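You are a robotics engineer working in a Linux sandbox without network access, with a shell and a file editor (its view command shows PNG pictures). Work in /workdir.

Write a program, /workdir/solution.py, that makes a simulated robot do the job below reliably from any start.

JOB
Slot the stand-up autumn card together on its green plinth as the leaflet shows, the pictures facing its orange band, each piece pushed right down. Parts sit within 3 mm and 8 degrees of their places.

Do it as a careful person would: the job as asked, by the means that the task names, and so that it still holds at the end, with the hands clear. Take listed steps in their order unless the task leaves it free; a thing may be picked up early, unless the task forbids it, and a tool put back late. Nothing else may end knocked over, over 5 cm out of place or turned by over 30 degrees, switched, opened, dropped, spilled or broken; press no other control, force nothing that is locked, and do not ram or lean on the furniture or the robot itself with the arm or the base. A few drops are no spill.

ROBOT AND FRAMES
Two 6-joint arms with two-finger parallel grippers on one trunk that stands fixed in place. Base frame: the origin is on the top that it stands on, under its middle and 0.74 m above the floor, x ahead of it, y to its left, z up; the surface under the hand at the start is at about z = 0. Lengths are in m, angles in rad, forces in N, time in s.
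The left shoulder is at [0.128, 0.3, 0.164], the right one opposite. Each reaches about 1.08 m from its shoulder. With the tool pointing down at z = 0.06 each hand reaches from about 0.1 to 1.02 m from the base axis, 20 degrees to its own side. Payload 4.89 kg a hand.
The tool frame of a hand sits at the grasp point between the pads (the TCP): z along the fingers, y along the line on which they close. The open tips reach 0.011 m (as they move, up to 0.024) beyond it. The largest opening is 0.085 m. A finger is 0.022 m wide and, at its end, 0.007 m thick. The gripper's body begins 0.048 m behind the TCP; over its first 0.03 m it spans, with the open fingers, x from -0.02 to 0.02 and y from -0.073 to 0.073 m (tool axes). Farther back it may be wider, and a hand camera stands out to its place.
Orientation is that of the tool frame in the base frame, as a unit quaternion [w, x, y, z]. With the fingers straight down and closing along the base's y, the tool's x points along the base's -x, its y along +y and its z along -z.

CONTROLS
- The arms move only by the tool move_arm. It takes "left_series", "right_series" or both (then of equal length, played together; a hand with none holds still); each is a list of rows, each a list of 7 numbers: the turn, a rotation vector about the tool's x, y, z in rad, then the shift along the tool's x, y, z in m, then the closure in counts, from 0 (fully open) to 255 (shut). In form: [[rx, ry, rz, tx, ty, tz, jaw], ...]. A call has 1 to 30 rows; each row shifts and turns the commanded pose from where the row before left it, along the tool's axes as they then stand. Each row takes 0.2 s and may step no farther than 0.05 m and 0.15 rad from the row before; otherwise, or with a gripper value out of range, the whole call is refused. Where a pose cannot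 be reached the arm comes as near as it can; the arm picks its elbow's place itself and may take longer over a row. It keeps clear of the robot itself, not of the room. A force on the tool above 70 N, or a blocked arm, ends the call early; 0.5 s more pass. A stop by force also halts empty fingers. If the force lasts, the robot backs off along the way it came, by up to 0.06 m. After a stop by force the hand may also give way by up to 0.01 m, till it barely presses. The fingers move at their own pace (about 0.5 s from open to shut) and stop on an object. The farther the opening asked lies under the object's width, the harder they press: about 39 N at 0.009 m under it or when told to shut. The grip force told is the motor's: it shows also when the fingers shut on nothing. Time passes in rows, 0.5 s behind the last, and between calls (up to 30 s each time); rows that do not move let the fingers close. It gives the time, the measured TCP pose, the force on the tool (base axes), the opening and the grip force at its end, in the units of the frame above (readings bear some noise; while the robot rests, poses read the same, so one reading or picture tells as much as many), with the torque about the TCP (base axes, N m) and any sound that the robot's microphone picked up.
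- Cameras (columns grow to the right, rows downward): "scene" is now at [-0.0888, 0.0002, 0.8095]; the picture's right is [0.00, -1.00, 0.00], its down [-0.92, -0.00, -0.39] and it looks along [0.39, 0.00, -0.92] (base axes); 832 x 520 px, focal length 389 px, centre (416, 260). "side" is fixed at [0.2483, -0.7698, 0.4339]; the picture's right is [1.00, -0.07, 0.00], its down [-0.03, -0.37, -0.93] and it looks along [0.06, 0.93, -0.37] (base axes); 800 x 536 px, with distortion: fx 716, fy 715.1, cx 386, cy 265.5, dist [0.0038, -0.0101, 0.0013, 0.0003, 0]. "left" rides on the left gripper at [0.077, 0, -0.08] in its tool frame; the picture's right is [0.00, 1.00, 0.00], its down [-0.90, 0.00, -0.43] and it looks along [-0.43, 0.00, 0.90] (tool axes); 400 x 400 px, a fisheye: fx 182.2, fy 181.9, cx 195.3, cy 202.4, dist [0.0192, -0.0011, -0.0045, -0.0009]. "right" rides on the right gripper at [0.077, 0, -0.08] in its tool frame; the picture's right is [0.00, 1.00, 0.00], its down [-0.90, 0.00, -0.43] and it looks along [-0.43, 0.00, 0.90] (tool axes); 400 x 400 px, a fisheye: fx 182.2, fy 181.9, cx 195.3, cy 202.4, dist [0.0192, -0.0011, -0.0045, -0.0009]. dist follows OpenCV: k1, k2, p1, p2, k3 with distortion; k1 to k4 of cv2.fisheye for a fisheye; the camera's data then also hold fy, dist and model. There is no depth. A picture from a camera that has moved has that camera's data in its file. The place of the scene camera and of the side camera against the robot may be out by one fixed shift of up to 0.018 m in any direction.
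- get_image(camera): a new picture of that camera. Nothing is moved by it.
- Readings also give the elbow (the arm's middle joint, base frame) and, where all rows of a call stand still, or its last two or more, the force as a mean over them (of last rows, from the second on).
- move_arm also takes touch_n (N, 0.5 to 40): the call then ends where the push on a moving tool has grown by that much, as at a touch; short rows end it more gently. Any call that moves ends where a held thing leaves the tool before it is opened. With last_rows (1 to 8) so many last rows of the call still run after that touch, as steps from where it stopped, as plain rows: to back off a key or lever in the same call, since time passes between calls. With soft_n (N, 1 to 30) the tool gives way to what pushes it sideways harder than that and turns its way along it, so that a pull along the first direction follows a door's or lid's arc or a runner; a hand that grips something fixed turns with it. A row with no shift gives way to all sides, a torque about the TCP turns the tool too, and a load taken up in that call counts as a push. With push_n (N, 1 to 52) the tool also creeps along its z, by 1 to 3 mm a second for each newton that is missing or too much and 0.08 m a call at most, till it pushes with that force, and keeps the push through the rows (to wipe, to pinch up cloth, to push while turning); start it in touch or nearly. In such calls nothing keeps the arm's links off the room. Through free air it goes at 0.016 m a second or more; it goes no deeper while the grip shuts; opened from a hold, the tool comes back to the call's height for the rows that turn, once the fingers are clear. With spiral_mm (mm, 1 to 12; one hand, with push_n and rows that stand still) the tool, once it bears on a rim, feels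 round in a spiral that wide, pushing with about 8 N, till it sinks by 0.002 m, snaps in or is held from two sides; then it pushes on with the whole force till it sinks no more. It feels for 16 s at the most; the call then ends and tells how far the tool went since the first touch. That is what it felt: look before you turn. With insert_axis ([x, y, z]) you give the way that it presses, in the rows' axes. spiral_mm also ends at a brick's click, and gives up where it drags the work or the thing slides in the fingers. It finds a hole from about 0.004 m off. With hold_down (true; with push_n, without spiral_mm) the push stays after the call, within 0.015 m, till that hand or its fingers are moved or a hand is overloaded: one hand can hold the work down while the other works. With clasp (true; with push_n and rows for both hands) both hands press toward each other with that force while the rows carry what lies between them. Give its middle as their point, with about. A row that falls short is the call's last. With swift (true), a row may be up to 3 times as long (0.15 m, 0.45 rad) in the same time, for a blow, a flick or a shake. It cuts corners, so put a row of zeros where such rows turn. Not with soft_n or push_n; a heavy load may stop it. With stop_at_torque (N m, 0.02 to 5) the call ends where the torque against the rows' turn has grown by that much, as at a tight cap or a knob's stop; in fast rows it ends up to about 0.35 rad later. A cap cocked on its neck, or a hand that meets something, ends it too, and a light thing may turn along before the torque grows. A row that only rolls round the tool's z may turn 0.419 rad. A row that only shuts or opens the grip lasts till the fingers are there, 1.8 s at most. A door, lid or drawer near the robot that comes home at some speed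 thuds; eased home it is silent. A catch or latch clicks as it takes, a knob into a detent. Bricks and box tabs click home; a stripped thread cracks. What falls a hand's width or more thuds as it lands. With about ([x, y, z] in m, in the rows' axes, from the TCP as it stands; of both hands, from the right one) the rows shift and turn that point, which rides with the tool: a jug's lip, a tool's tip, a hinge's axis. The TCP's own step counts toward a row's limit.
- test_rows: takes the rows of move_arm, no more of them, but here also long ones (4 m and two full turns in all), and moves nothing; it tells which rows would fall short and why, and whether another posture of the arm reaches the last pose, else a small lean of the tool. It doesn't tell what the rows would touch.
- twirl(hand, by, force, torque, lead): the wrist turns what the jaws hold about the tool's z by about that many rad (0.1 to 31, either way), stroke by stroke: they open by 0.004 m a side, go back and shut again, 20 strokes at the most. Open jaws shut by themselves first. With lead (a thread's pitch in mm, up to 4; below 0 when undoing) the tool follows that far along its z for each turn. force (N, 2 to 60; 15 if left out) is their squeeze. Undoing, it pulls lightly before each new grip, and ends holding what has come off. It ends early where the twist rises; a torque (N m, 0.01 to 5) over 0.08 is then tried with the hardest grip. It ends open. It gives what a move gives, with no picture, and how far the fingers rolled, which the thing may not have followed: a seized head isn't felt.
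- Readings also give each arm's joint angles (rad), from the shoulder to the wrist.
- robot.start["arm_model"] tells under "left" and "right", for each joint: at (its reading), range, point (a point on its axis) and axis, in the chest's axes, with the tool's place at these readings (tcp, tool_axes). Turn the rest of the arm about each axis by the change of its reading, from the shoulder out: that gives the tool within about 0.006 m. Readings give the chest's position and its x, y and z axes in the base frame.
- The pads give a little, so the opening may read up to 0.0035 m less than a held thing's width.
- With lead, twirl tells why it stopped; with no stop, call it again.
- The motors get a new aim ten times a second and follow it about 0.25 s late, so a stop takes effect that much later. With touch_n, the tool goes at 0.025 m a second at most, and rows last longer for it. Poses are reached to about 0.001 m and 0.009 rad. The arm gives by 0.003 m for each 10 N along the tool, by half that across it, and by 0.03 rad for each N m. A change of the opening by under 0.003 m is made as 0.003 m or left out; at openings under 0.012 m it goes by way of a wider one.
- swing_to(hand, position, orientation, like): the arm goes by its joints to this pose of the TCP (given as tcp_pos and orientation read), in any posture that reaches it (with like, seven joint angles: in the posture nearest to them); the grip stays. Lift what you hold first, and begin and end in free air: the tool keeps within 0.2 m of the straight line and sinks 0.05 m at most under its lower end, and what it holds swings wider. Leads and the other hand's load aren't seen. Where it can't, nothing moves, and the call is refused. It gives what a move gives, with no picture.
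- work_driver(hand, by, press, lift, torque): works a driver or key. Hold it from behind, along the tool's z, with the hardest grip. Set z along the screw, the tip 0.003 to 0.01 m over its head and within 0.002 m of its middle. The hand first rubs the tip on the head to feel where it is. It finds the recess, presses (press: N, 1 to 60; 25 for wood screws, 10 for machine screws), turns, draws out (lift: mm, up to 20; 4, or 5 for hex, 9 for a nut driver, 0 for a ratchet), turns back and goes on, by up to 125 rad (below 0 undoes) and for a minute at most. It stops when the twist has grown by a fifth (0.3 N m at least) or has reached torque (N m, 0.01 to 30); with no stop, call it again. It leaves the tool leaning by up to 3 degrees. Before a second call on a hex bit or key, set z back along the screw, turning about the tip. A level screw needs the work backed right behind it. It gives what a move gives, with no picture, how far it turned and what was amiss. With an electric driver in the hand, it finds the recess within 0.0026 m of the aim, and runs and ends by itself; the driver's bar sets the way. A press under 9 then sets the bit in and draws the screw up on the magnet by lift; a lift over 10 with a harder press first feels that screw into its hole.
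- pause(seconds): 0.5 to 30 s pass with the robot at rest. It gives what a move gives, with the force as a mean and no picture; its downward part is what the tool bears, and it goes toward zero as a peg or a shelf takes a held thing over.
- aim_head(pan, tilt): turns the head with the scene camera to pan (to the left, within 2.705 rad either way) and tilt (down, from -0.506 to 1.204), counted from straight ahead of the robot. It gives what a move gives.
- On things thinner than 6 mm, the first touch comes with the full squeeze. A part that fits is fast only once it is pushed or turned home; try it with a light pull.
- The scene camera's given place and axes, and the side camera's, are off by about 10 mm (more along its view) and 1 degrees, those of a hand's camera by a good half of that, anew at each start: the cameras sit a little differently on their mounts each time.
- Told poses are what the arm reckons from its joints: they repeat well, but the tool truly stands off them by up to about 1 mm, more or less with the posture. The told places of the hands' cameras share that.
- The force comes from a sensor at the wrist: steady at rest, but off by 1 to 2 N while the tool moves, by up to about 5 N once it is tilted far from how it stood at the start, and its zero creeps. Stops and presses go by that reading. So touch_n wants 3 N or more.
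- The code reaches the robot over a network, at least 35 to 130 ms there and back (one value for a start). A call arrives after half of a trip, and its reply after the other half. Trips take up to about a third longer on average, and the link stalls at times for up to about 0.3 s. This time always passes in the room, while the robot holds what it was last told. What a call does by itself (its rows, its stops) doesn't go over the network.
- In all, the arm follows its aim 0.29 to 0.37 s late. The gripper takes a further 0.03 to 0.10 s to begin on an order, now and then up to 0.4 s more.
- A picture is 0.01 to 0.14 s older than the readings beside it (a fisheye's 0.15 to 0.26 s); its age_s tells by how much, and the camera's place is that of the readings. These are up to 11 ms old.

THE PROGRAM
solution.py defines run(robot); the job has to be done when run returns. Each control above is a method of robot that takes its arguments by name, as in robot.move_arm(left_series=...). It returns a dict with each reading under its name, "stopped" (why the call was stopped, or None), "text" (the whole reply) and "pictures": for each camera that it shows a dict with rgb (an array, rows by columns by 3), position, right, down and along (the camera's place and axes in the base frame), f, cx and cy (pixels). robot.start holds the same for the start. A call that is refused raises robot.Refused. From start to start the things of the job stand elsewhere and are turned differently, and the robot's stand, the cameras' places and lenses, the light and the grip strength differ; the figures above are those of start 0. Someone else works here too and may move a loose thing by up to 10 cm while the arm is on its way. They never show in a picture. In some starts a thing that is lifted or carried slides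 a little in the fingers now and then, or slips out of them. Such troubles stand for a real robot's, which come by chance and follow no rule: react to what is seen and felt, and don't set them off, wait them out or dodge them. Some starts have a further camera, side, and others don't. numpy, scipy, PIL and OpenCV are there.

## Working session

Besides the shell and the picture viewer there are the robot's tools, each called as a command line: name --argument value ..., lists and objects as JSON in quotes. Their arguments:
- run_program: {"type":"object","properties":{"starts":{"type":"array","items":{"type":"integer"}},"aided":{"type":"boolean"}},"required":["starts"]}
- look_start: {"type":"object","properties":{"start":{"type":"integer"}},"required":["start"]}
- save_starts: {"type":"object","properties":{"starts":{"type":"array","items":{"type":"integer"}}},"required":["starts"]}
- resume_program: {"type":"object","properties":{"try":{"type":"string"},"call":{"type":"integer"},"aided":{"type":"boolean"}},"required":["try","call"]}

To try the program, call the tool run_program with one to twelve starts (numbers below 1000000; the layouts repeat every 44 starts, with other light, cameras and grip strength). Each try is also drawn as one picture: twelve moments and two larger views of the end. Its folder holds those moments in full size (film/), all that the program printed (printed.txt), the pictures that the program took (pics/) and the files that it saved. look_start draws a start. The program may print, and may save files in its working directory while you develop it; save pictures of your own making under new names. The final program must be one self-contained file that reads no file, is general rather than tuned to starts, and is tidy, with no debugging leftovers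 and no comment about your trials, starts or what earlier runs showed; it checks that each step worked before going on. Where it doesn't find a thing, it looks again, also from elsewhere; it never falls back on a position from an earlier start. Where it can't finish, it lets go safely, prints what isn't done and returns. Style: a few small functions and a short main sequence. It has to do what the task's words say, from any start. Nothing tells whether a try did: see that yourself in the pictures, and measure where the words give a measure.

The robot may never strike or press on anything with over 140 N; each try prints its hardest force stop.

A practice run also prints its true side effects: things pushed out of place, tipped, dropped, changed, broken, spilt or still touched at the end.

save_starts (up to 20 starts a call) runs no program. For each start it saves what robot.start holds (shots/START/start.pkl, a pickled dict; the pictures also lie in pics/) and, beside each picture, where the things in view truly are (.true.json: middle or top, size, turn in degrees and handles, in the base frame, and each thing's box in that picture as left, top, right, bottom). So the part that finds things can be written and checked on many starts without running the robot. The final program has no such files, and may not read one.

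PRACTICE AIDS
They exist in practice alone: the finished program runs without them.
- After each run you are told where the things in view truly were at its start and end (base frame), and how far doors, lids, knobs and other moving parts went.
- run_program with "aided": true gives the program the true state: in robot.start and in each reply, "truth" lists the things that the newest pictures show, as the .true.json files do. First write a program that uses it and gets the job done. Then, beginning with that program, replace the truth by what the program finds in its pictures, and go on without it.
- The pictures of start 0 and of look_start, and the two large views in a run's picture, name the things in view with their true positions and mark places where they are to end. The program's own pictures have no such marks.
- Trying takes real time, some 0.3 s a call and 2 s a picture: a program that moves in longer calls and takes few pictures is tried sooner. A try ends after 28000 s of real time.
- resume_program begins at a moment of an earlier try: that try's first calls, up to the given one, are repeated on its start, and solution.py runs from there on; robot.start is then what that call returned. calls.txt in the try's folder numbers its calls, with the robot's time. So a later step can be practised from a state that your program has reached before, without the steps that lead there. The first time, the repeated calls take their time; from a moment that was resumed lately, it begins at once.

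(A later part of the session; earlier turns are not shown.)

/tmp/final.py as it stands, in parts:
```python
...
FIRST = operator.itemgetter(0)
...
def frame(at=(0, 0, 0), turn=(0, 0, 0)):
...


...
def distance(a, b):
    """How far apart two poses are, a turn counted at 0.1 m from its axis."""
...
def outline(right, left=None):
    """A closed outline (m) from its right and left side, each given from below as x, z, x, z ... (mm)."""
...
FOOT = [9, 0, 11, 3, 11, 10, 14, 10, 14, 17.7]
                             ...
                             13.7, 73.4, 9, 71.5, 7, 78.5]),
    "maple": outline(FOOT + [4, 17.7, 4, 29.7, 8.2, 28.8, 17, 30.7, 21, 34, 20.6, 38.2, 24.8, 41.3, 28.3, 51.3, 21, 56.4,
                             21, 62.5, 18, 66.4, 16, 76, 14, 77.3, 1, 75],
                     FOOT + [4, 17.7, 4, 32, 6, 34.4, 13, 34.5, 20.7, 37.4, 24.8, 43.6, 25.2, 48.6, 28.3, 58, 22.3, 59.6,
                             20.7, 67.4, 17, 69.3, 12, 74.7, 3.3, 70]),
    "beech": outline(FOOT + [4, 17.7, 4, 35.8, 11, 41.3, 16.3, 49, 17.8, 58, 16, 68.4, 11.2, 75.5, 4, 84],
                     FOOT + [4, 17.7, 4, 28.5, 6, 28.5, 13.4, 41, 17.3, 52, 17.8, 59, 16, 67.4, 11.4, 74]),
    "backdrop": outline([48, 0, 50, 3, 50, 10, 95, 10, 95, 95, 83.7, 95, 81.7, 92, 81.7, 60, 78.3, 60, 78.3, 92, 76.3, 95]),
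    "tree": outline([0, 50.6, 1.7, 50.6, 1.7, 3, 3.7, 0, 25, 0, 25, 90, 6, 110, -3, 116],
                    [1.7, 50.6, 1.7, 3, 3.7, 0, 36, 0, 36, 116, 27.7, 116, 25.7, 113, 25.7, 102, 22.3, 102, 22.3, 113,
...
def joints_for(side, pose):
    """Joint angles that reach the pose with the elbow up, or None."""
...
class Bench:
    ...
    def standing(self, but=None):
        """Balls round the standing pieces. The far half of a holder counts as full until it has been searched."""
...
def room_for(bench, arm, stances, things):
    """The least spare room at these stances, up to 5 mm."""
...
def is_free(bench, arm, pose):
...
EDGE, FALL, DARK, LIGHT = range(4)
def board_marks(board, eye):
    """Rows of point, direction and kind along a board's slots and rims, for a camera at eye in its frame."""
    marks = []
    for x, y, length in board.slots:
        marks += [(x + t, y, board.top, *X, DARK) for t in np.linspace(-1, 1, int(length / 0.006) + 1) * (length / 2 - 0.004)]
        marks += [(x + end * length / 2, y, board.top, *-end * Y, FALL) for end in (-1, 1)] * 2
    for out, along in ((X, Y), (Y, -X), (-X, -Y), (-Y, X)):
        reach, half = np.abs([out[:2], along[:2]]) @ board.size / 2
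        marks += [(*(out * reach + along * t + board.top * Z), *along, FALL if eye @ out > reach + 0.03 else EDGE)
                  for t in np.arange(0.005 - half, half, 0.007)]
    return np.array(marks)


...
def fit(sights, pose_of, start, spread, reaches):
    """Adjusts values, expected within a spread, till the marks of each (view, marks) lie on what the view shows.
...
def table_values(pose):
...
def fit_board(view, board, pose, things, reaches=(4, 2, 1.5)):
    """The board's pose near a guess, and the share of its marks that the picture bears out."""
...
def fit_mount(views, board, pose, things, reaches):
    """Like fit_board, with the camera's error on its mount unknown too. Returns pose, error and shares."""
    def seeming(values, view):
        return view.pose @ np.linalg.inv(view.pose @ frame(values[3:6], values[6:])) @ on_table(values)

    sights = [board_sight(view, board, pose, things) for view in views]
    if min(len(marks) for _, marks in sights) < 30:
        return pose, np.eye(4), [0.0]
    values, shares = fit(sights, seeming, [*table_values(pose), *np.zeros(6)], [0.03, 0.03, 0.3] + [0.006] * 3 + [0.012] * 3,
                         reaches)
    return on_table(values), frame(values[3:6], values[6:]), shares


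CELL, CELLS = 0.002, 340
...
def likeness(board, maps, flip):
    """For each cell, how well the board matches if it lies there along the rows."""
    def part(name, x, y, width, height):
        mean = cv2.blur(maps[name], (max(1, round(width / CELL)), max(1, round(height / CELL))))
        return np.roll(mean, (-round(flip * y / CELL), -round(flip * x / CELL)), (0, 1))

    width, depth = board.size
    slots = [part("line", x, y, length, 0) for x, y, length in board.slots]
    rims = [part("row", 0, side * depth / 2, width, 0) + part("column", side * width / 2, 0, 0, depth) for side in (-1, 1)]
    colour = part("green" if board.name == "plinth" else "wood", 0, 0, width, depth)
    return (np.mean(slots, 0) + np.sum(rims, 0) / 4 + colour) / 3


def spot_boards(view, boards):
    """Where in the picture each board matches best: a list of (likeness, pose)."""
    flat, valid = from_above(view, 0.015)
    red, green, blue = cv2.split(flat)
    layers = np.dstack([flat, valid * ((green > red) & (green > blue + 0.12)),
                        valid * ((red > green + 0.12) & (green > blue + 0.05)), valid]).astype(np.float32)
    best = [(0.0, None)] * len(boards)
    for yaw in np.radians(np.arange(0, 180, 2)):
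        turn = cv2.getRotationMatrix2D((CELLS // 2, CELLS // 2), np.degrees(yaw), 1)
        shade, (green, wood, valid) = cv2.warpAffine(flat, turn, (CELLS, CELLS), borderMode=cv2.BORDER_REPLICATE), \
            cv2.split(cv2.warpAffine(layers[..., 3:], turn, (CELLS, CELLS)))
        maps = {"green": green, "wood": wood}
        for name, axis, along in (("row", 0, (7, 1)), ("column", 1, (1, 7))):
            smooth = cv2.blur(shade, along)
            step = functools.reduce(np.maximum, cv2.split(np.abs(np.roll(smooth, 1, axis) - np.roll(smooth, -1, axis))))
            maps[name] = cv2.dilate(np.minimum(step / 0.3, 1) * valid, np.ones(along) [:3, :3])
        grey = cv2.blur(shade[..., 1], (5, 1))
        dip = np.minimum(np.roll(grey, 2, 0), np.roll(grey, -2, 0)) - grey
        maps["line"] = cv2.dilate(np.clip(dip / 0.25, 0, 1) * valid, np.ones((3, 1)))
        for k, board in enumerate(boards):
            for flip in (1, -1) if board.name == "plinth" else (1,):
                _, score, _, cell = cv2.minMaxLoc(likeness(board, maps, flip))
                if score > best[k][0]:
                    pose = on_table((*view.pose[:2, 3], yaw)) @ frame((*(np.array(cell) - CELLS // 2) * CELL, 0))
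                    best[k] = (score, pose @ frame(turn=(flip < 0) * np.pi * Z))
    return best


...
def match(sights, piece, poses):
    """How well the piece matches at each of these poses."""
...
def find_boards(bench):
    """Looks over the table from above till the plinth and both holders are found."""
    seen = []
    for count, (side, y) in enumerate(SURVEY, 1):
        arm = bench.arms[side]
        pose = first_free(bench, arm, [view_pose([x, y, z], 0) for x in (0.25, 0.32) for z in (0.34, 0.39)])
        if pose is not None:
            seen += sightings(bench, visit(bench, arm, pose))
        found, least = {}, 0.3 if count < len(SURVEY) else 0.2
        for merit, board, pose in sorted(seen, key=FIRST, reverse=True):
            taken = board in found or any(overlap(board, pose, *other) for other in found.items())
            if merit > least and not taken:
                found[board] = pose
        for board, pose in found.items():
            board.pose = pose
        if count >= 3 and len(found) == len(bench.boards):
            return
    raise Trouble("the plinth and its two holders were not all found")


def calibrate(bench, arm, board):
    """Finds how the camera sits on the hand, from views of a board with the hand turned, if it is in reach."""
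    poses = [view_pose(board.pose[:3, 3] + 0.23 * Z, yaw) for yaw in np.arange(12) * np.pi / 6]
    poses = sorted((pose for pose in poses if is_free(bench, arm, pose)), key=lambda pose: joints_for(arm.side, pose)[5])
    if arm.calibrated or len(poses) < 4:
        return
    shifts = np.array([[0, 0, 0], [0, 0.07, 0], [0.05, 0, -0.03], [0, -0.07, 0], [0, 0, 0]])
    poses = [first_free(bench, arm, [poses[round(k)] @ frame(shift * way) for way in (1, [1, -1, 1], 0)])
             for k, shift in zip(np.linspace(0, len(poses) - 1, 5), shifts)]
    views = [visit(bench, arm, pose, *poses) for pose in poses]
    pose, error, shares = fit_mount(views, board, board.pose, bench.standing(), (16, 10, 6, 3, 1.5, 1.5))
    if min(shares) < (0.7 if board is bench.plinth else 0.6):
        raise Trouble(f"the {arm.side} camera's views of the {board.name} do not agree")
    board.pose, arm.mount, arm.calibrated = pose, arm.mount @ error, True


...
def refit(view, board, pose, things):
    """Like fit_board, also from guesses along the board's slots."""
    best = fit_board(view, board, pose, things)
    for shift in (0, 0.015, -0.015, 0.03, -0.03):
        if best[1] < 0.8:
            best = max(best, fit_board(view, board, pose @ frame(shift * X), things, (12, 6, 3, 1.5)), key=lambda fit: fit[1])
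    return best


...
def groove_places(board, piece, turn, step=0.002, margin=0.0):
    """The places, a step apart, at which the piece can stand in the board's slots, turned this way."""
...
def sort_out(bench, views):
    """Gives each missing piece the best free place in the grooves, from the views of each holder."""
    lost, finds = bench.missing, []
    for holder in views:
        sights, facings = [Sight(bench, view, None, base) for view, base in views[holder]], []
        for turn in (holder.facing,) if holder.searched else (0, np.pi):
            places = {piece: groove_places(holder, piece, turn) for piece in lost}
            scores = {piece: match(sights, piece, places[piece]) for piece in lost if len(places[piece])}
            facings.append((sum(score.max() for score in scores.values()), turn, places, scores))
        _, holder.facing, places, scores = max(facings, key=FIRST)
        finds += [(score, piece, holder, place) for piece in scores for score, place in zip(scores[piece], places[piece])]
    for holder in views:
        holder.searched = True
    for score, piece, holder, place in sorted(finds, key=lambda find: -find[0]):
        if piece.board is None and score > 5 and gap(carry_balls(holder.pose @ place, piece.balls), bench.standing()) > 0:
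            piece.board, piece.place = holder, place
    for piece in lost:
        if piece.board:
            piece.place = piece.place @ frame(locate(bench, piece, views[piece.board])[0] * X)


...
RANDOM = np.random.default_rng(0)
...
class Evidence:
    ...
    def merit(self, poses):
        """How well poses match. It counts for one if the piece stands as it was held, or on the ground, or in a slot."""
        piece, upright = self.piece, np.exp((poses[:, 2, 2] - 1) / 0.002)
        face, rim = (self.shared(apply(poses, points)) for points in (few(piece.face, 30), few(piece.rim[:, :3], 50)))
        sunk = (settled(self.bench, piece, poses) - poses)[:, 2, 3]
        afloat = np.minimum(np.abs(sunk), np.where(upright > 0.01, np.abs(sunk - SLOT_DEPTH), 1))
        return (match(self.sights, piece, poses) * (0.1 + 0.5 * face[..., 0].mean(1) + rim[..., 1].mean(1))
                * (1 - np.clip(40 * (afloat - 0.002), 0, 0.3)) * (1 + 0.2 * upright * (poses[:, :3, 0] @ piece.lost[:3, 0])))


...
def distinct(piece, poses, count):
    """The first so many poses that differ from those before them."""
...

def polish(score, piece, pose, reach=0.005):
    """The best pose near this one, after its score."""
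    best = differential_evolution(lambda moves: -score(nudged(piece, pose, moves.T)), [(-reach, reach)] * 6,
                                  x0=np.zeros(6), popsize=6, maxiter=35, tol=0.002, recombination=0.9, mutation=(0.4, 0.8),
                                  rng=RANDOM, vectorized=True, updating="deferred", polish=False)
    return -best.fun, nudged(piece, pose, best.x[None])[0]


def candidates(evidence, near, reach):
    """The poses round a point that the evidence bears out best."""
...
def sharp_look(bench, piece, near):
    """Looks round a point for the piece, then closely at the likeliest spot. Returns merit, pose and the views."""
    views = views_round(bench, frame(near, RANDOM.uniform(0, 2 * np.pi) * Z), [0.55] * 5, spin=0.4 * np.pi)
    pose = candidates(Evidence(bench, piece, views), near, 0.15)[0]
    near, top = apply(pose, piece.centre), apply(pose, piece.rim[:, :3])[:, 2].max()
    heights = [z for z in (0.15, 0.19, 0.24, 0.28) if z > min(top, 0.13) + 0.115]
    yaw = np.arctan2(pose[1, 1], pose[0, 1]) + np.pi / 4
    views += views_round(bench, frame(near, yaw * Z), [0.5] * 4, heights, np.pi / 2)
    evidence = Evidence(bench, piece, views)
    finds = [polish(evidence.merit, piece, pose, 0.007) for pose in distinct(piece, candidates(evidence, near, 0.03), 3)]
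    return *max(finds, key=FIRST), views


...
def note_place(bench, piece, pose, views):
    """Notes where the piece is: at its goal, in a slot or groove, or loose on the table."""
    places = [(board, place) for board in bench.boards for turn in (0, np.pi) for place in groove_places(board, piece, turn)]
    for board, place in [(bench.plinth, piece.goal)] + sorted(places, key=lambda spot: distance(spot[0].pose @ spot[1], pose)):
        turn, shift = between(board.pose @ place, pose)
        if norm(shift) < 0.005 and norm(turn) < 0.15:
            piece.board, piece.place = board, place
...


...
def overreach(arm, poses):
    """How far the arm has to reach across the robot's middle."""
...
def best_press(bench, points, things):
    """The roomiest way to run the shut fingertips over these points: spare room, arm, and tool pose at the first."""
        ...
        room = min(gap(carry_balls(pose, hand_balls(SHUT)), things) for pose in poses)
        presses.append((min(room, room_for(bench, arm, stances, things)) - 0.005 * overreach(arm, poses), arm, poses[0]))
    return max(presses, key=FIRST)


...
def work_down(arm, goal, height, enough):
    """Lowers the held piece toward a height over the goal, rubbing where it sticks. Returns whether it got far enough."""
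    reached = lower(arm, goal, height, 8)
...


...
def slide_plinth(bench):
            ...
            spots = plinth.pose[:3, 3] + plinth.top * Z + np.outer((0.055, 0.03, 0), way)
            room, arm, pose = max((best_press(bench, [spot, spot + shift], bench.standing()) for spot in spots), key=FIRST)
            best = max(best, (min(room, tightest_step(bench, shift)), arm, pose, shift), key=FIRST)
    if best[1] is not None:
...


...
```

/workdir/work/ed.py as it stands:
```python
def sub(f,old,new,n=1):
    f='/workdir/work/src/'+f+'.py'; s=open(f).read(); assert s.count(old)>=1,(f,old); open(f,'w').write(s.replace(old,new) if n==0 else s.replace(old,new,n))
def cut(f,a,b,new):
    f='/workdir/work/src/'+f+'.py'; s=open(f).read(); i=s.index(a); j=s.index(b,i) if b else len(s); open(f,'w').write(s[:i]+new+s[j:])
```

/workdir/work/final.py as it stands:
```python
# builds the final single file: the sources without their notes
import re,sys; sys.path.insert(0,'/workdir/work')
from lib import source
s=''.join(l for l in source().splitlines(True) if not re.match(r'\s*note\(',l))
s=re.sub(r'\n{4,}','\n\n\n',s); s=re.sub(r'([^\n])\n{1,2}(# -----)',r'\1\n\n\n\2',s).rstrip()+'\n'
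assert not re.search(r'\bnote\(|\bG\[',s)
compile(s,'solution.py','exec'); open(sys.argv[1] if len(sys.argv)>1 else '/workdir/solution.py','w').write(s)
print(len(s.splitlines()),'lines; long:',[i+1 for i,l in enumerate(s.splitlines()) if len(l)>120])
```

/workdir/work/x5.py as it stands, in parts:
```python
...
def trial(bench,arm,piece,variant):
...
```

```bash
cd /workdir/work; rm -rf src_v4; cp -r src src_v4; python - <<'E'
from ed import *
cut('b_kit','    "maple": outline(','    "beech"','''    "maple": outline(FOOT + [4, 17.7, 4, 29.7, 8.2, 28.8, 17, 30.7, 21, 34, 20.6, 38.2, 24.8, 41.3, 28.3, 51.3,
                             21, 56.4, 21, 62.5, 18, 66.4, 16, 76, 14, 77.3, 1, 75],
                     FOOT + [4, 17.7, 4, 32, 6, 34.4, 13, 34.5, 20.7, 37.4, 24.8, 43.6, 25.2, 48.6, 28.3, 58,
                             22.3, 59.6, 20.7, 67.4, 17, 69.3, 12, 74.7, 3.3, 70]),
''')
sub('b_kit','81.7, 60, 78.3, 60, 78.3, 92, 76.3, 95]),','81.7, 60, 78.3, 60,\n                         78.3, 92, 76.3, 95]),')
sub('e_see','''        marks += [(x + t, y, board.top, *X, DARK) for t in np.linspace(-1, 1, int(length / 0.006) + 1) * (length / 2 - 0.004)]
''','''        marks += [(x + t * (length / 2 - 0.004), y, board.top, *X, DARK)
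                  for t in np.linspace(-1, 1, int(length / 0.006) + 1)]
''')
sub('e_see','''    values, shares = fit(sights, seeming, [*table_values(pose), *np.zeros(6)], [0.03, 0.03, 0.3] + [0.006] * 3 + [0.012] * 3,
                         reaches)
''','''    spread = [0.03, 0.03, 0.3] + [0.006] * 3 + [0.012] * 3
    values, shares = fit(sights, seeming, [*table_values(pose), *np.zeros(6)], spread, reaches)
''')
sub('e_see','''0, 0, depth) for side in (-1, 1)]''','''0, 0, depth)
            for side in (-1, 1)]''')
sub('e_see','''        shade, (green, wood, valid) = cv2.warpAffine(flat, turn, (CELLS, CELLS), borderMode=cv2.BORDER_REPLICATE), \\
            cv2.split(cv2.warpAffine(layers[..., 3:], turn, (CELLS, CELLS)))
''','''        shade = cv2.warpAffine(flat, turn, (CELLS, CELLS), borderMode=cv2.BORDER_REPLICATE)
        green, wood, valid = cv2.split(cv2.warpAffine(layers, turn, (CELLS, CELLS)))
''')
sub('e_see','''np.dstack([flat, valid * ((green > red)''','''np.dstack([valid * ((green > red)''')
sub('e_see','np.ones(along) [:3, :3]','np.ones(along)[:3, :3]')
sub('f_find','''    poses = sorted((pose for pose in poses if is_free(bench, arm, pose)), key=lambda pose: joints_for(arm.side, pose)[5])
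    if arm.calibrated or len(poses) < 4:
        return
''','''    poses = [pose for pose in poses if not arm.calibrated and is_free(bench, arm, pose)]
    if len(poses) < 4:
        return
    poses.sort(key=lambda pose: joints_for(arm.side, pose)[5])
''')
sub('f_find','''            best = max(best, fit_board(view, board, pose @ frame(shift * X), things, (12, 6, 3, 1.5)), key=lambda fit: fit[1])
''','''            trial = fit_board(view, board, pose @ frame(shift * X), things, (12, 6, 3, 1.5))
            best = trial if trial[1] > best[1] else best
''')
sub('f_find','''        finds += [(score, piece, holder, place) for piece in scores for score, place in zip(scores[piece], places[piece])]
''','''        finds += [(score, piece, holder, place) for piece in scores
                  for score, place in zip(scores[piece], places[piece]) if score > 5]
''')
sub('f_find','key=lambda find: -find[0]):\n        if piece.board is None and score > 5 and gap','key=FIRST, reverse=True):\n        if piece.board is None and gap')
sub('f_find','for score, piece, holder, place in sorted(finds','for _, piece, holder, place in sorted(finds')
sub('f_loose','"""How well poses match. It counts for one if the piece stands as it was held, or on the ground, or in a slot."""','"""How well poses match. Those count for more that stand as the piece was held, or rest, or are in a slot."""')
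sub('f_loose','''        return (match(self.sights, piece, poses) * (0.1 + 0.5 * face[..., 0].mean(1) + rim[..., 1].mean(1))
                * (1 - np.clip(40 * (afloat - 0.002), 0, 0.3)) * (1 + 0.2 * upright * (poses[:, :3, 0] @ piece.lost[:3, 0])))
''','''        as_held = upright * (poses[:, :3, 0] @ piece.lost[:3, 0])
        return (match(self.sights, piece, poses) * (0.1 + 0.5 * face[..., 0].mean(1) + rim[..., 1].mean(1))
                * (1 - np.clip(40 * (afloat - 0.002), 0, 0.3)) * (1 + 0.2 * as_held))
''')
sub('f_loose','''recombination=0.9, mutation=(0.4, 0.8),
                                  rng=RANDOM, vectorized=True, updating="deferred", polish=False)''','''recombination=0.9,
                                  mutation=(0.4, 0.8), rng=RANDOM, vectorized=True, updating="deferred", polish=False)''')
sub('f_loose','''    finds = [polish(evidence.merit, piece, pose, 0.007) for pose in distinct(piece, candidates(evidence, near, 0.03), 3)]
    return *max(finds, key=FIRST), views''','''    poses = distinct(piece, candidates(evidence, near, 0.03), 3)
    return *max((polish(evidence.merit, piece, pose) for pose in poses), key=FIRST), views''')
sub('f_loose','def polish(score, piece, pose, reach=0.005):','def polish(score, piece, pose):')
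sub('f_loose','[(-reach, reach)] * 6,','[(-0.007, 0.007)] * 6,')
sub('f_loose','''    places = [(board, place) for board in bench.boards for turn in (0, np.pi) for place in groove_places(board, piece, turn)]
    for board, place in [(bench.plinth, piece.goal)] + sorted(places, key=lambda spot: distance(spot[0].pose @ spot[1], pose)):
''','''    places = sorted(((board, place) for board in bench.boards for turn in (0, np.pi)
                     for place in groove_places(board, piece, turn)),
                    key=lambda spot: distance(spot[0].pose @ spot[1], pose))
    for board, place in [(bench.plinth, piece.goal)] + places:
''')
sub('g_plan','''        presses.append((min(room, room_for(bench, arm, stances, things)) - 0.005 * overreach(arm, poses), arm, poses[0]))
''','''        room = min(room, room_for(bench, arm, stances, things)) - 0.005 * overreach(arm, poses)
        presses.append((room, arm, poses[0]))
''')
sub('h_fit','"""Lowers the held piece toward a height over the goal, rubbing where it sticks. Returns whether it got far enough."""','"""Lowers the held piece toward a height over the goal, rubbing where it sticks. Returns whether it got there."""')
sub('h_fit','''            room, arm, pose = max((best_press(bench, [spot, spot + shift], bench.standing()) for spot in spots), key=FIRST)
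''','''            presses = [best_press(bench, [spot, spot + shift], bench.standing()) for spot in spots]
            room, arm, pose = max(presses, key=FIRST)
''')
E
grep -n "polish(" src/*.py; python final.py; python -m pyflakes ../solution.py 2>/dev/null; diff <(cat src_v4/*) <(cat src/*) | grep -c '^[<>]'; timeout 300 python smoke.py 3 | tail -3
```

```text
src/f_loose.py:139:def polish(score, piece, pose):
src/f_loose.py:170:    return *max((polish(evidence.merit, piece, pose) for pose in poses), key=FIRST), views
1779 lines; long: []
75
The card stands on its plinth.
start 3 179 calls 390 s
```

run_program --starts '[100,101,102,103,104,105,106,107,108,109]'

```text
start 100: the program ran to its end; ended at 627 s after 391 calls; force stops 0; side effects: none; picture: runs/033_start100/film.png
truly, at the start (base frame, m): green slotted plinth middle [0.277, -0.038, 0.007], turned 13.0 degrees; yellow birch leaf cut-out middle [0.333, -0.232, 0.046], turned -102.0 degrees; red maple leaf cut-out middle [0.129, 0.193, 0.044], turned -92.0 degrees; green beech leaf cut-out middle [0.318, -0.306, 0.047], turned -102.0 degrees; acorn cut-out middle [0.196, -0.204, 0.029], turned -102.0 degrees; acorn cut-out middle [0.25, -0.292, 0.029], turned -102.0 degrees; pumpkin cut-out middle [0.132, 0.283, 0.031], turned -92.0 degrees; toadstool cut-out middle [0.265, -0.218, 0.031], turned -102.0 degrees; woodgrain backdrop middle [0.311, 0.233, 0.053], turned -92.0 degrees; tree panel middle [0.254, 0.29, 0.063], turned -92.0 degrees; tree panel middle [0.251, 0.19, 0.063], turned -92.0 degrees; greeting banner middle [0.191, 0.236, 0.02], turned -92.0 degrees; leaflet middle [0.583, -0.094, 0.133], turned -97.0 degrees; blue birch mask middle [0.446, -0.418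, 0.016], turned -65.0 degrees; small slotted holder middle [0.258, -0.253, 0.008], turned -102.0 degrees; large slotted holder middle [0.221, 0.235, 0.008], turned -92.0 degrees
truly, at the end (base frame, m): green slotted plinth middle [0.278, -0.036, 0.007], turned 13.0 degrees; yellow birch leaf cut-out middle [0.227, -0.058, 0.045], turned 13.0 degrees; red maple leaf cut-out middle [0.28, -0.048, 0.043], turned 13.0 degrees; green beech leaf cut-out middle [0.334, -0.033, 0.046], turned 13.0 degrees; acorn cut-out middle [0.359, -0.065, 0.028], turned 13.0 degrees; acorn cut-out middle [0.219, -0.098, 0.028], turned 13.0 degrees; pumpkin cut-out middle [0.263, -0.088, 0.03], turned 13.0 degrees; toadstool cut-out middle [0.313, -0.076, 0.03], turned 13.0 degrees; woodgrain backdrop middle [0.269, 0.006, 0.052], turned 13.0 degrees; tree panel middle [0.348, 0.019, 0.072], turned 103.0 degrees; tree panel middle [0.192, -0.018, 0.072], turned 103.0 degrees; greeting banner middle [0.274, -0.017, 0.119], turned 13.0 degrees; blue large acorn mask middle [0.388, -0.438, 0.016], turned -105.0 degrees; blue birch mask middle [0.446, -0.418, 0.016], turned -65.0 degrees; blue beech mask middle [0.44, -0.466, 0.016], turned -80.0 degrees; blue small acorn mask middle [0.386, -0.498, 0.016], turned -80.0 degrees
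The card stands on its plinth.

start 101: the program ran to its end; ended at 866 s after 536 calls; force stops 0; side effects: none; picture: runs/033_start101/film.png
truly, at the start (base frame, m): green slotted plinth middle [0.208, -0.007, 0.007], turned -167.0 degrees; yellow birch leaf cut-out middle [0.381, -0.192, 0.046], turned -91.0 degrees; red maple leaf cut-out middle [0.277, 0.2, 0.044], turned -84.0 degrees; green beech leaf cut-out middle [0.379, -0.268, 0.047], turned -91.0 degrees; acorn cut-out middle [0.241, -0.19, 0.029], turned -91.0 degrees; acorn cut-out middle [0.309, -0.267, 0.029], turned -91.0 degrees; pumpkin cut-out middle [0.268, 0.289, 0.031], turned -84.0 degrees; toadstool cut-out middle [0.311, -0.191, 0.031], turned -91.0 degrees; woodgrain backdrop middle [0.451, 0.262, 0.053], turned -84.0 degrees; tree panel middle [0.388, 0.312, 0.063], turned -84.0 degrees; tree panel middle [0.398, 0.212, 0.063], turned -84.0 degrees; greeting banner middle [0.332, 0.25, 0.02], turned -84.0 degrees; leaflet middle [0.611, -0.022, 0.133], turned -90.0 degrees; large slotted holder middle [0.362, 0.253, 0.008], turned -84.0 degrees; small slotted holder middle [0.31, -0.227, 0.008], turned -91.0 degrees; blue birch mask middle [0.446, -0.368, 0.016], turned -65.0 degrees
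truly, at the end (base frame, m): green slotted plinth middle [0.208, -0.008, 0.007], turned -167.0 degrees; yellow birch leaf cut-out middle [0.259, 0.012, 0.045], turned -167.0 degrees; red maple leaf cut-out middle [0.205, 0.004, 0.043], turned -167.0 degrees; green beech leaf cut-out middle [0.152, -0.01, 0.046], turned -167.0 degrees; acorn cut-out middle [0.126, 0.022, 0.028], turned -167.0 degrees; acorn cut-out middle [0.268, 0.054, 0.028], turned -167.0 degrees; pumpkin cut-out middle [0.222, 0.044, 0.03], turned -167.0 degrees; toadstool cut-out middle [0.172, 0.032, 0.03], turned -167.0 degrees; woodgrain backdrop middle [0.217, -0.05, 0.052], turned -167.0 degrees; tree panel middle [0.138, -0.063, 0.072], turned -77.0 degrees; tree panel middle [0.294, -0.027, 0.072], turned -77.0 degrees; greeting banner middle [0.211, -0.027, 0.119], turned -167.0 degrees; blue large acorn mask middle [0.388, -0.388, 0.016], turned -105.0 degrees; blue birch mask middle [0.446, -0.368, 0.016], turned -65.0 degrees; blue small acorn mask middle [0.386, -0.448, 0.016], turned -80.0 degrees; blue beech mask middle [0.44, -0.416, 0.016], turned -80.0 degrees
the right arm did not arrive: stopped in row 30 (right hand): the held thing left the tool; the commanded pose is now the measured one
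The card stands on its plinth.

start 102: the program ran to its end; ended at 633 s after 393 calls; force stops 0; side effects: none; picture: runs/033_start102/film.png
truly, at the start (base frame, m): green slotted plinth middle [0.297, 0.028, 0.007], turned 22.0 degrees; yellow birch leaf cut-out middle [0.272, -0.196, 0.046], turned -109.0 degrees; red maple leaf cut-out middle [0.227, 0.232, 0.044], turned -72.0 degrees; green beech leaf cut-out middle [0.247, -0.268, 0.047], turned -109.0 degrees; acorn cut-out middle [0.139, -0.151, 0.029], turned -109.0 degrees; acorn cut-out middle [0.181, -0.245, 0.029], turned -109.0 degrees; pumpkin cut-out middle [0.2, 0.317, 0.031], turned -72.0 degrees; toadstool cut-out middle [0.205, -0.173, 0.031], turned -109.0 degrees; woodgrain backdrop middle [0.385, 0.33, 0.053], turned -72.0 degrees; tree panel middle [0.313, 0.365, 0.063], turned -72.0 degrees; tree panel middle [0.343, 0.27, 0.063], turned -72.0 degrees; greeting banner middle [0.271, 0.293, 0.02], turned -72.0 degrees; leaflet middle [0.558, -0.019, 0.133], turned -89.0 degrees; large slotted holder middle [0.299, 0.302, 0.008], turned -72.0 degrees; blue birch mask middle [0.396, -0.368, 0.016], turned -65.0 degrees
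truly, at the end (base frame, m): green slotted plinth middle [0.299, 0.028, 0.007], turned 22.0 degrees; yellow birch leaf cut-out middle [0.252, -0.002, 0.045], turned 22.0 degrees; red maple leaf cut-out middle [0.303, 0.016, 0.043], turned 22.0 degrees; green beech leaf cut-out middle [0.353, 0.039, 0.046], turned 23.0 degrees; acorn cut-out middle [0.251, -0.043, 0.028], turned 22.0 degrees; acorn cut-out middle [0.384, 0.012, 0.028], turned 22.0 degrees; pumpkin cut-out middle [0.293, -0.026, 0.03], turned 22.0 degrees; toadstool cut-out middle [0.342, -0.006, 0.03], turned 22.0 degrees; woodgrain backdrop middle [0.283, 0.068, 0.052], turned 22.0 degrees; tree panel middle [0.36, 0.093, 0.072], turned 113.0 degrees; tree panel middle [0.211, 0.032, 0.072], turned 112.0 degrees; greeting banner middle [0.292, 0.045, 0.119], turned 22.0 degrees; blue birch mask middle [0.396, -0.368, 0.016], turned -65.0 degrees; blue large acorn mask middle [0.338, -0.388, 0.016], turned -105.0 degrees; blue beech mask middle [0.39, -0.416, 0.016], turned -80.0 degrees; blue small acorn mask middle [0.336, -0.448, 0.016], turned -80.0 degrees
The card stands on its plinth.

start 103: the program ran to its end; ended at 644 s after 397 calls; force stops 0; side effects: none; picture: runs/033_start103/film.png
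truly, at the start (base frame, m): green slotted plinth middle [0.288, -0.081, 0.007], turned -31.0 degrees; yellow birch leaf cut-out middle [0.406, -0.283, 0.046], turned -83.0 degrees; red maple leaf cut-out middle [0.218, 0.121, 0.044], turned -88.0 degrees; green beech leaf cut-out middle [0.416, -0.358, 0.047], turned -83.0 degrees; acorn cut-out middle [0.267, -0.301, 0.029], turned -83.0 degrees; acorn cut-out middle [0.346, -0.367, 0.029], turned -83.0 degrees; pumpkin cut-out middle [0.215, 0.211, 0.031], turned -88.0 degrees; toadstool cut-out middle [0.337, -0.292, 0.031], turned -83.0 degrees; woodgrain backdrop middle [0.397, 0.172, 0.053], turned -88.0 degrees; tree panel middle [0.337, 0.225, 0.063], turned -88.0 degrees; tree panel middle [0.34, 0.125, 0.063], turned -88.0 degrees; greeting banner middle [0.277, 0.168, 0.02], turned -88.0 degrees; leaflet middle [0.584, 0.007, 0.133], turned -90.0 degrees; small slotted holder middle [0.341, -0.328, 0.008], turned -83.0 degrees; blue birch mask middle [0.446, -0.468, 0.016], turned -65.0 degrees; blue large acorn mask middle [0.388, -0.488, 0.016], turned -105.0 degrees
truly, at the end (base frame, m): green slotted plinth middle [0.288, -0.081, 0.007], turned -31.0 degrees; yellow birch leaf cut-out middle [0.236, -0.062, 0.045], turned -31.0 degrees; red maple leaf cut-out middle [0.284, -0.09, 0.043], turned -31.0 degrees; green beech leaf cut-out middle [0.33, -0.117, 0.046], turned -31.0 degrees; acorn cut-out middle [0.203, -0.085, 0.028], turned -31.0 degrees; acorn cut-out middle [0.327, -0.159, 0.028], turned -31.0 degrees; pumpkin cut-out middle [0.242, -0.109, 0.03], turned -31.0 degrees; toadstool cut-out middle [0.287, -0.135, 0.03], turned -31.0 degrees; woodgrain backdrop middle [0.311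, -0.044, 0.052], turned -31.0 degrees; tree panel middle [0.239, -0.008, 0.072], turned 59.0 degrees; tree panel middle [0.377, -0.09, 0.072], turned 60.0 degrees; greeting banner middle [0.298, -0.065, 0.119], turned -31.0 degrees; small slotted holder middle [0.341, -0.328, 0.008], turned -83.0 degrees; blue large acorn mask middle [0.388, -0.488, 0.016], turned -105.0 degrees; blue birch mask middle [0.446, -0.468, 0.016], turned -65.0 degrees; blue beech mask middle [0.44, -0.516, 0.016], turned -80.0 degrees
The card stands on its plinth.

start 104: the program ran to its end; ended at 644 s after 408 calls; force stops 0; side effects: none; picture: runs/033_start104/film.png
truly, at the start (base frame, m): green slotted plinth middle [0.232, 0.058, 0.007], turned 1.0 degrees; yellow birch leaf cut-out middle [0.343, -0.146, 0.046], turned -109.0 degrees; red maple leaf cut-out middle [0.198, 0.246, 0.044], turned -69.0 degrees; green beech leaf cut-out middle [0.319, -0.218, 0.047], turned -109.0 degrees; acorn cut-out middle [0.21, -0.101, 0.029], turned -109.0 degrees; acorn cut-out middle [0.252, -0.196, 0.029], turned -109.0 degrees; pumpkin cut-out middle [0.165, 0.33, 0.031], turned -69.0 degrees; toadstool cut-out middle [0.276, -0.124, 0.031], turned -109.0 degrees; woodgrain backdrop middle [0.349, 0.354, 0.053], turned -69.0 degrees; tree panel middle [0.275, 0.384, 0.063], turned -69.0 degrees; tree panel middle [0.312, 0.291, 0.063], turned -69.0 degrees; greeting banner middle [0.238, 0.31, 0.02], turned -69.0 degrees; leaflet middle [0.598, 0.046, 0.133], turned -95.0 degrees; small slotted holder middle [0.265, -0.158, 0.008], turned -109.0 degrees; folded yellow t-shirt middle [0.307, 0.785, 0.031], turned -89.0 degrees; large slotted holder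 middle [0.266, 0.321, 0.008], turned -69.0 degrees
truly, at the end (base frame, m): green slotted plinth middle [0.235, 0.059, 0.007], turned 1.0 degrees; yellow birch leaf cut-out middle [0.18, 0.048, 0.045], turned 1.0 degrees; red maple leaf cut-out middle [0.235, 0.049, 0.043], turned 1.0 degrees; green beech leaf cut-out middle [0.289, 0.05, 0.046], turned 1.0 degrees; acorn cut-out middle [0.307, 0.013, 0.028], turned 0.0 degrees; acorn cut-out middle [0.164, 0.011, 0.028], turned 1.0 degrees; pumpkin cut-out middle [0.21, 0.011, 0.03], turned 1.0 degrees; toadstool cut-out middle [0.261, 0.012, 0.03], turned 1.0 degrees; woodgrain backdrop middle [0.235, 0.102, 0.052], turned 0.0 degrees; tree panel middle [0.315, 0.096, 0.072], turned 91.0 degrees; tree panel middle [0.155, 0.095, 0.072], turned 91.0 degrees; greeting banner middle [0.235, 0.077, 0.119], turned 0.0 degrees; blue large acorn mask middle [0.388, -0.338, 0.016], turned -105.0 degrees; blue small acorn mask middle [0.386, -0.398, 0.016], turned -80.0 degrees; blue beech mask middle [0.44, -0.366, 0.016], turned -80.0 degrees; blue birch mask middle [0.446, -0.318, 0.016], turned -65.0 degrees
The card stands on its plinth.

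start 105: the program ran to its end; ended at 1007 s after 642 calls; force stops 0; side effects: none; picture: runs/033_start105/film.png
truly, at the start (base frame, m): green slotted plinth middle [0.292, -0.01, 0.007], turned 25.0 degrees; yellow birch leaf cut-out middle [0.329, -0.197, 0.046], turned -90.0 degrees; red maple leaf cut-out middle [0.189, 0.229, 0.044], turned -98.0 degrees; green beech leaf cut-out middle [0.329, -0.273, 0.047], turned -90.0 degrees; acorn cut-out middle [0.189, -0.197, 0.029], turned -90.0 degrees; acorn cut-out middle [0.259, -0.273, 0.029], turned -90.0 degrees; pumpkin cut-out middle [0.201, 0.318, 0.031], turned -98.0 degrees; toadstool cut-out middle [0.259, -0.197, 0.031], turned -90.0 degrees; woodgrain backdrop middle [0.373, 0.249, 0.053], turned -98.0 degrees; tree panel middle [0.323, 0.312, 0.063], turned -98.0 degrees; tree panel middle [0.31, 0.213, 0.063], turned -98.0 degrees; greeting banner middle [0.254, 0.265, 0.02], turned -98.0 degrees; leaflet middle [0.546, -0.001, 0.133], turned -88.0 degrees; large slotted holder middle [0.284, 0.261, 0.008], turned -98.0 degrees; blue birch mask middle [0.396, -0.368, 0.016], turned -65.0 degrees; small slotted holder middle [0.259, -0.233, 0.008], turned -90.0 degrees
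truly, at the end (base frame, m): green slotted plinth middle [0.291, -0.01, 0.007], turned 26.0 degrees; yellow birch leaf cut-out middle [0.247, -0.045, 0.045], turned 26.0 degrees; red maple leaf cut-out middle [0.294, -0.017, 0.043], turned 26.0 degrees; green beech leaf cut-out middle [0.345, 0.005, 0.046], turned 26.0 degrees; acorn cut-out middle [0.376, -0.021, 0.028], turned 26.0 degrees; acorn cut-out middle [0.247, -0.084, 0.028], turned 26.0 degrees; pumpkin cut-out middle [0.289, -0.063, 0.03], turned 26.0 degrees; toadstool cut-out middle [0.335, -0.041, 0.03], turned 26.0 degrees; woodgrain backdrop middle [0.273, 0.029, 0.052], turned 26.0 degrees; tree panel middle [0.348, 0.058, 0.072], turned 117.0 degrees; tree panel middle [0.203, -0.011, 0.072], turned 117.0 degrees; greeting banner middle [0.284, 0.007, 0.119], turned 26.0 degrees; blue birch mask middle [0.396, -0.368, 0.016], turned -65.0 degrees; blue large acorn mask middle [0.338, -0.388, 0.016], turned -105.0 degrees; blue beech mask middle [0.39, -0.416, 0.016], turned -80.0 degrees; blue small acorn mask middle [0.336, -0.448, 0.016], turned -80.0 degrees
the left arm did not arrive: stopped in row 3 (left hand): the held thing left the tool; the commanded pose is now the measured one
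the left arm did not arrive: stopped in row 1 (left hand): the held thing left the tool; the commanded pose is now the measured one
The card stands on its plinth.

start 106: the program ran to its end; ended at 795 s after 458 calls; force stops 0; side effects: none; picture: runs/033_start106/film.png
truly, at the start (base frame, m): green slotted plinth middle [0.334, 0.469, 0.007], turned 159.0 degrees; yellow birch leaf cut-out middle [0.308, 0.257, 0.046], turned -89.0 degrees; red maple leaf cut-out middle [0.197, 0.662, 0.044], turned -61.0 degrees; green beech leaf cut-out middle [0.309, 0.182, 0.047], turned -89.0 degrees; acorn cut-out middle [0.168, 0.255, 0.029], turned -89.0 degrees; acorn cut-out middle [0.239, 0.18, 0.029], turned -89.0 degrees; pumpkin cut-out middle [0.154, 0.741, 0.031], turned -61.0 degrees; toadstool cut-out middle [0.238, 0.256, 0.031], turned -89.0 degrees; woodgrain backdrop middle [0.334, 0.788, 0.053], turned -61.0 degrees; tree panel middle [0.256, 0.808, 0.063], turned -61.0 degrees; tree panel middle [0.304, 0.721, 0.063], turned -61.0 degrees; greeting banner middle [0.229, 0.73, 0.02], turned -61.0 degrees; blue beech mask middle [0.44, 0.034, 0.016], turned -80.0 degrees; blue maple mask middle [0.442, -0.014, 0.016], turned -110.0 degrees; blue birch mask middle [0.446, 0.082, 0.016], turned -65.0 degrees; black mask tile middle [0.42, 0.03, 0.004], turned -90.0 degrees
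truly, at the end (base frame, m): green slotted plinth middle [0.371, 0.467, 0.007], turned 159.0 degrees; yellow birch leaf cut-out middle [0.426, 0.457, 0.045], turned 160.0 degrees; red maple leaf cut-out middle [0.375, 0.478, 0.043], turned 159.0 degrees; green beech leaf cut-out middle [0.324, 0.495, 0.046], turned 160.0 degrees; acorn cut-out middle [0.455, 0.486, 0.028], turned 160.0 degrees; acorn cut-out middle [0.32, 0.536, 0.028], turned 160.0 degrees; pumpkin cut-out middle [0.412, 0.502, 0.03], turned 159.0 degrees; toadstool cut-out middle [0.363, 0.52, 0.03], turned 160.0 degrees; woodgrain backdrop middle [0.357, 0.426, 0.052], turned 159.0 degrees; tree panel middle [0.284, 0.46, 0.072], turned -111.0 degrees; tree panel middle [0.434, 0.403, 0.072], turned -111.0 degrees; greeting banner middle [0.365, 0.449, 0.119], turned 159.0 degrees; woodgrain stamp bar middle [0.31, -0.33, 0.036], turned -90.0 degrees; stamp rest middle [0.31, -0.33, 0.01], turned -90.0 degrees; leaflet middle [0.59, 0.526, 0.133], turned -88.0 degrees; peg board middle [0.295, -0.455, 0.01], turned -90.0 degrees
The card stands on its plinth.

start 107: the program ran to its end; ended at 813 s after 514 calls; force stops 0; side effects: none; picture: runs/033_start107/film.png
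truly, at the start (base frame, m): green slotted plinth middle [0.191, -0.068, 0.007], turned 160.0 degrees; yellow birch leaf cut-out middle [0.332, -0.258, 0.046], turned -98.0 degrees; red maple leaf cut-out middle [0.267, 0.18, 0.044], turned -100.0 degrees; green beech leaf cut-out middle [0.321, -0.333, 0.047], turned -98.0 degrees; acorn cut-out middle [0.194, -0.238, 0.029], turned -98.0 degrees; acorn cut-out middle [0.252, -0.323, 0.029], turned -98.0 degrees; pumpkin cut-out middle [0.283, 0.268, 0.031], turned -100.0 degrees; toadstool cut-out middle [0.263, -0.248, 0.031], turned -98.0 degrees; woodgrain backdrop middle [0.452, 0.193, 0.053], turned -100.0 degrees; tree panel middle [0.404, 0.258, 0.063], turned -100.0 degrees; tree panel middle [0.388, 0.159, 0.063], turned -100.0 degrees; greeting banner middle [0.334, 0.214, 0.02], turned -100.0 degrees; leaflet middle [0.615, -0.049, 0.133], turned -91.0 degrees; large slotted holder middle [0.364, 0.209, 0.008], turned -100.0 degrees; blue birch mask middle [0.446, -0.418, 0.016], turned -65.0 degrees
truly, at the end (base frame, m): green slotted plinth middle [0.19, -0.067, 0.007], turned 160.0 degrees; yellow birch leaf cut-out middle [0.245, -0.077, 0.045], turned 160.0 degrees; red maple leaf cut-out middle [0.193, -0.056, 0.043], turned 160.0 degrees; green beech leaf cut-out middle [0.141, -0.039, 0.046], turned 160.0 degrees; acorn cut-out middle [0.138, 0.002, 0.028], turned 160.0 degrees; acorn cut-out middle [0.273, -0.048, 0.028], turned 160.0 degrees; pumpkin cut-out middle [0.23, -0.032, 0.03], turned 160.0 degrees; toadstool cut-out middle [0.181, -0.014, 0.03], turned 160.0 degrees; woodgrain backdrop middle [0.175, -0.108, 0.052], turned 160.0 degrees; tree panel middle [0.253, -0.13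, 0.072], turned -110.0 degrees; tree panel middle [0.102, -0.076, 0.072], turned -110.0 degrees; greeting banner middle [0.183, -0.085, 0.119], turned 160.0 degrees; blue large acorn mask middle [0.388, -0.438, 0.016], turned -105.0 degrees; blue birch mask middle [0.446, -0.418, 0.016], turned -65.0 degrees; blue beech mask middle [0.44, -0.466, 0.016], turned -80.0 degrees; blue small acorn mask middle [0.386, -0.498, 0.016], turned -80.0 degrees
the right arm did not arrive: stopped in row 3 (right hand): the held thing left the tool; the commanded pose is now the measured one
The card stands on its plinth.

start 108: the program ran to its end; ended at 839 s after 533 calls; force stops 0; side effects: none; picture: runs/033_start108/film.png
truly, at the start (base frame, m): green slotted plinth middle [0.364, -0.033, 0.007], turned 154.0 degrees; yellow birch leaf cut-out middle [0.367, -0.241, 0.046], turned -93.0 degrees; red maple leaf cut-out middle [0.271, 0.18, 0.044], turned -91.0 degrees; green beech leaf cut-out middle [0.363, -0.317, 0.047], turned -93.0 degrees; acorn cut-out middle [0.227, -0.234, 0.029], turned -93.0 degrees; acorn cut-out middle [0.293, -0.313, 0.029], turned -93.0 degrees; pumpkin cut-out middle [0.273, 0.27, 0.031], turned -91.0 degrees; toadstool cut-out middle [0.297, -0.238, 0.031], turned -93.0 degrees; woodgrain backdrop middle [0.452, 0.221, 0.053], turned -91.0 degrees; tree panel middle [0.395, 0.278, 0.063], turned -91.0 degrees; tree panel middle [0.393, 0.178, 0.063], turned -91.0 degrees; greeting banner middle [0.332, 0.223, 0.02], turned -91.0 degrees; leaflet middle [0.613, -0.026, 0.133], turned -89.0 degrees; large slotted holder middle [0.362, 0.223, 0.008], turned -91.0 degrees; blue birch mask middle [0.446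, -0.418, 0.016], turned -65.0 degrees; blue beech mask middle [0.44, -0.466, 0.016], turned -80.0 degrees
truly, at the end (base frame, m): green slotted plinth middle [0.362, -0.033, 0.007], turned 155.0 degrees; yellow birch leaf cut-out middle [0.416, -0.047, 0.045], turned 154.0 degrees; red maple leaf cut-out middle [0.366, -0.024, 0.043], turned 155.0 degrees; green beech leaf cut-out middle [0.317, -0.001, 0.046], turned 155.0 degrees; acorn cut-out middle [0.447, -0.021, 0.028], turned 154.0 degrees; acorn cut-out middle [0.316, 0.04, 0.028], turned 155.0 degrees; pumpkin cut-out middle [0.406, -0.001, 0.03], turned 155.0 degrees; toadstool cut-out middle [0.358, 0.021, 0.03], turned 155.0 degrees; woodgrain backdrop middle [0.344, -0.072, 0.052], turned 155.0 degrees; tree panel middle [0.274, -0.033, 0.072], turned -115.0 degrees; tree panel middle [0.418, -0.101, 0.072], turned -115.0 degrees; greeting banner middle [0.354, -0.05, 0.119], turned 155.0 degrees; blue large acorn mask middle [0.388, -0.438, 0.016], turned -105.0 degrees; blue birch mask middle [0.446, -0.418, 0.016], turned -65.0 degrees; blue beech mask middle [0.44, -0.466, 0.016], turned -80.0 degrees; small slotted holder middle [0.296, -0.273, 0.008], turned -93.0 degrees
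the right arm did not arrive: stopped in row 3 (right hand): the held thing left the tool; the commanded pose is now the measured one
The card stands on its plinth.

start 109: the program ran to its end; ended at 640 s after 389 calls; force stops 0; side effects: none; picture: runs/033_start109/film.png
truly, at the start (base frame, m): green slotted plinth middle [0.335, -0.048, 0.007], turned -117.0 degrees; yellow birch leaf cut-out middle [0.309, -0.242, 0.046], turned -84.0 degrees; red maple leaf cut-out middle [0.186, 0.186, 0.044], turned -95.0 degrees; green beech leaf cut-out middle [0.317, -0.318, 0.047], turned -84.0 degrees; acorn cut-out middle [0.17, -0.256, 0.029], turned -84.0 degrees; acorn cut-out middle [0.247, -0.325, 0.029], turned -84.0 degrees; pumpkin cut-out middle [0.194, 0.275, 0.031], turned -95.0 degrees; toadstool cut-out middle [0.24, -0.25, 0.031], turned -84.0 degrees; woodgrain backdrop middle [0.369, 0.214, 0.053], turned -95.0 degrees; tree panel middle [0.316, 0.275, 0.063], turned -95.0 degrees; tree panel middle [0.307, 0.175, 0.063], turned -95.0 degrees; greeting banner middle [0.249, 0.225, 0.02], turned -95.0 degrees; leaflet middle [0.577, -0.141, 0.133], turned -93.0 degrees; large slotted holder middle [0.279, 0.222, 0.008], turned -95.0 degrees; blue birch mask middle [0.446, -0.418, 0.016], turned -65.0 degrees; blue beech mask middle [0.44, -0.466, 0.016], turned -80.0 degrees
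truly, at the end (base frame, m): green slotted plinth middle [0.335, -0.048, 0.007], turned -117.0 degrees; yellow birch leaf cut-out middle [0.349, 0.007, 0.045], turned -117.0 degrees; red maple leaf cut-out middle [0.324, -0.042, 0.043], turned -117.0 degrees; green beech leaf cut-out middle [0.302, -0.092, 0.046], turned -117.0 degrees; acorn cut-out middle [0.261, -0.091, 0.028], turned -117.0 degrees; acorn cut-out middle [0.326, 0.038, 0.028], turned -117.0 degrees; pumpkin cut-out middle [0.305, -0.004, 0.03], turned -117.0 degrees; toadstool cut-out middle [0.282, -0.05, 0.03], turned -117.0 degrees; woodgrain backdrop middle [0.374, -0.068, 0.052], turned -117.0 degrees; tree panel middle [0.333, -0.137, 0.072], turned -27.0 degrees; tree panel middle [0.405, 0.006, 0.072], turned -26.0 degrees; greeting banner middle [0.352, -0.057, 0.119], turned -117.0 degrees; blue large acorn mask middle [0.388, -0.438, 0.016], turned -105.0 degrees; blue birch mask middle [0.446, -0.418, 0.016], turned -65.0 degrees; blue beech mask middle [0.44, -0.466, 0.016], turned -80.0 degrees; blue small acorn mask middle [0.386, -0.498, 0.016], turned -80.0 degrees
The card stands on its plinth.
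```

```bash
cd /workdir/runs/033_start100; ls . film | head -50; ls pics | tail -3; cat printed.txt | cut -c1-300; cp /workdir/solution.py /workdir/work/good_033.py
```

```text
.:
calls.txt
film
film.png
pics
printed.txt
solution.py

film:
00_0s.png
01_25s.png
02_57s.png
03_89s.png
04_114s.png
05_144s.png
06_191s.png
07_241s.png
08_302s.png
09_419s.png
10_525s.png
11_627s.png
426_right.png
430_right.json
430_right.png
The card stands on its plinth.
```

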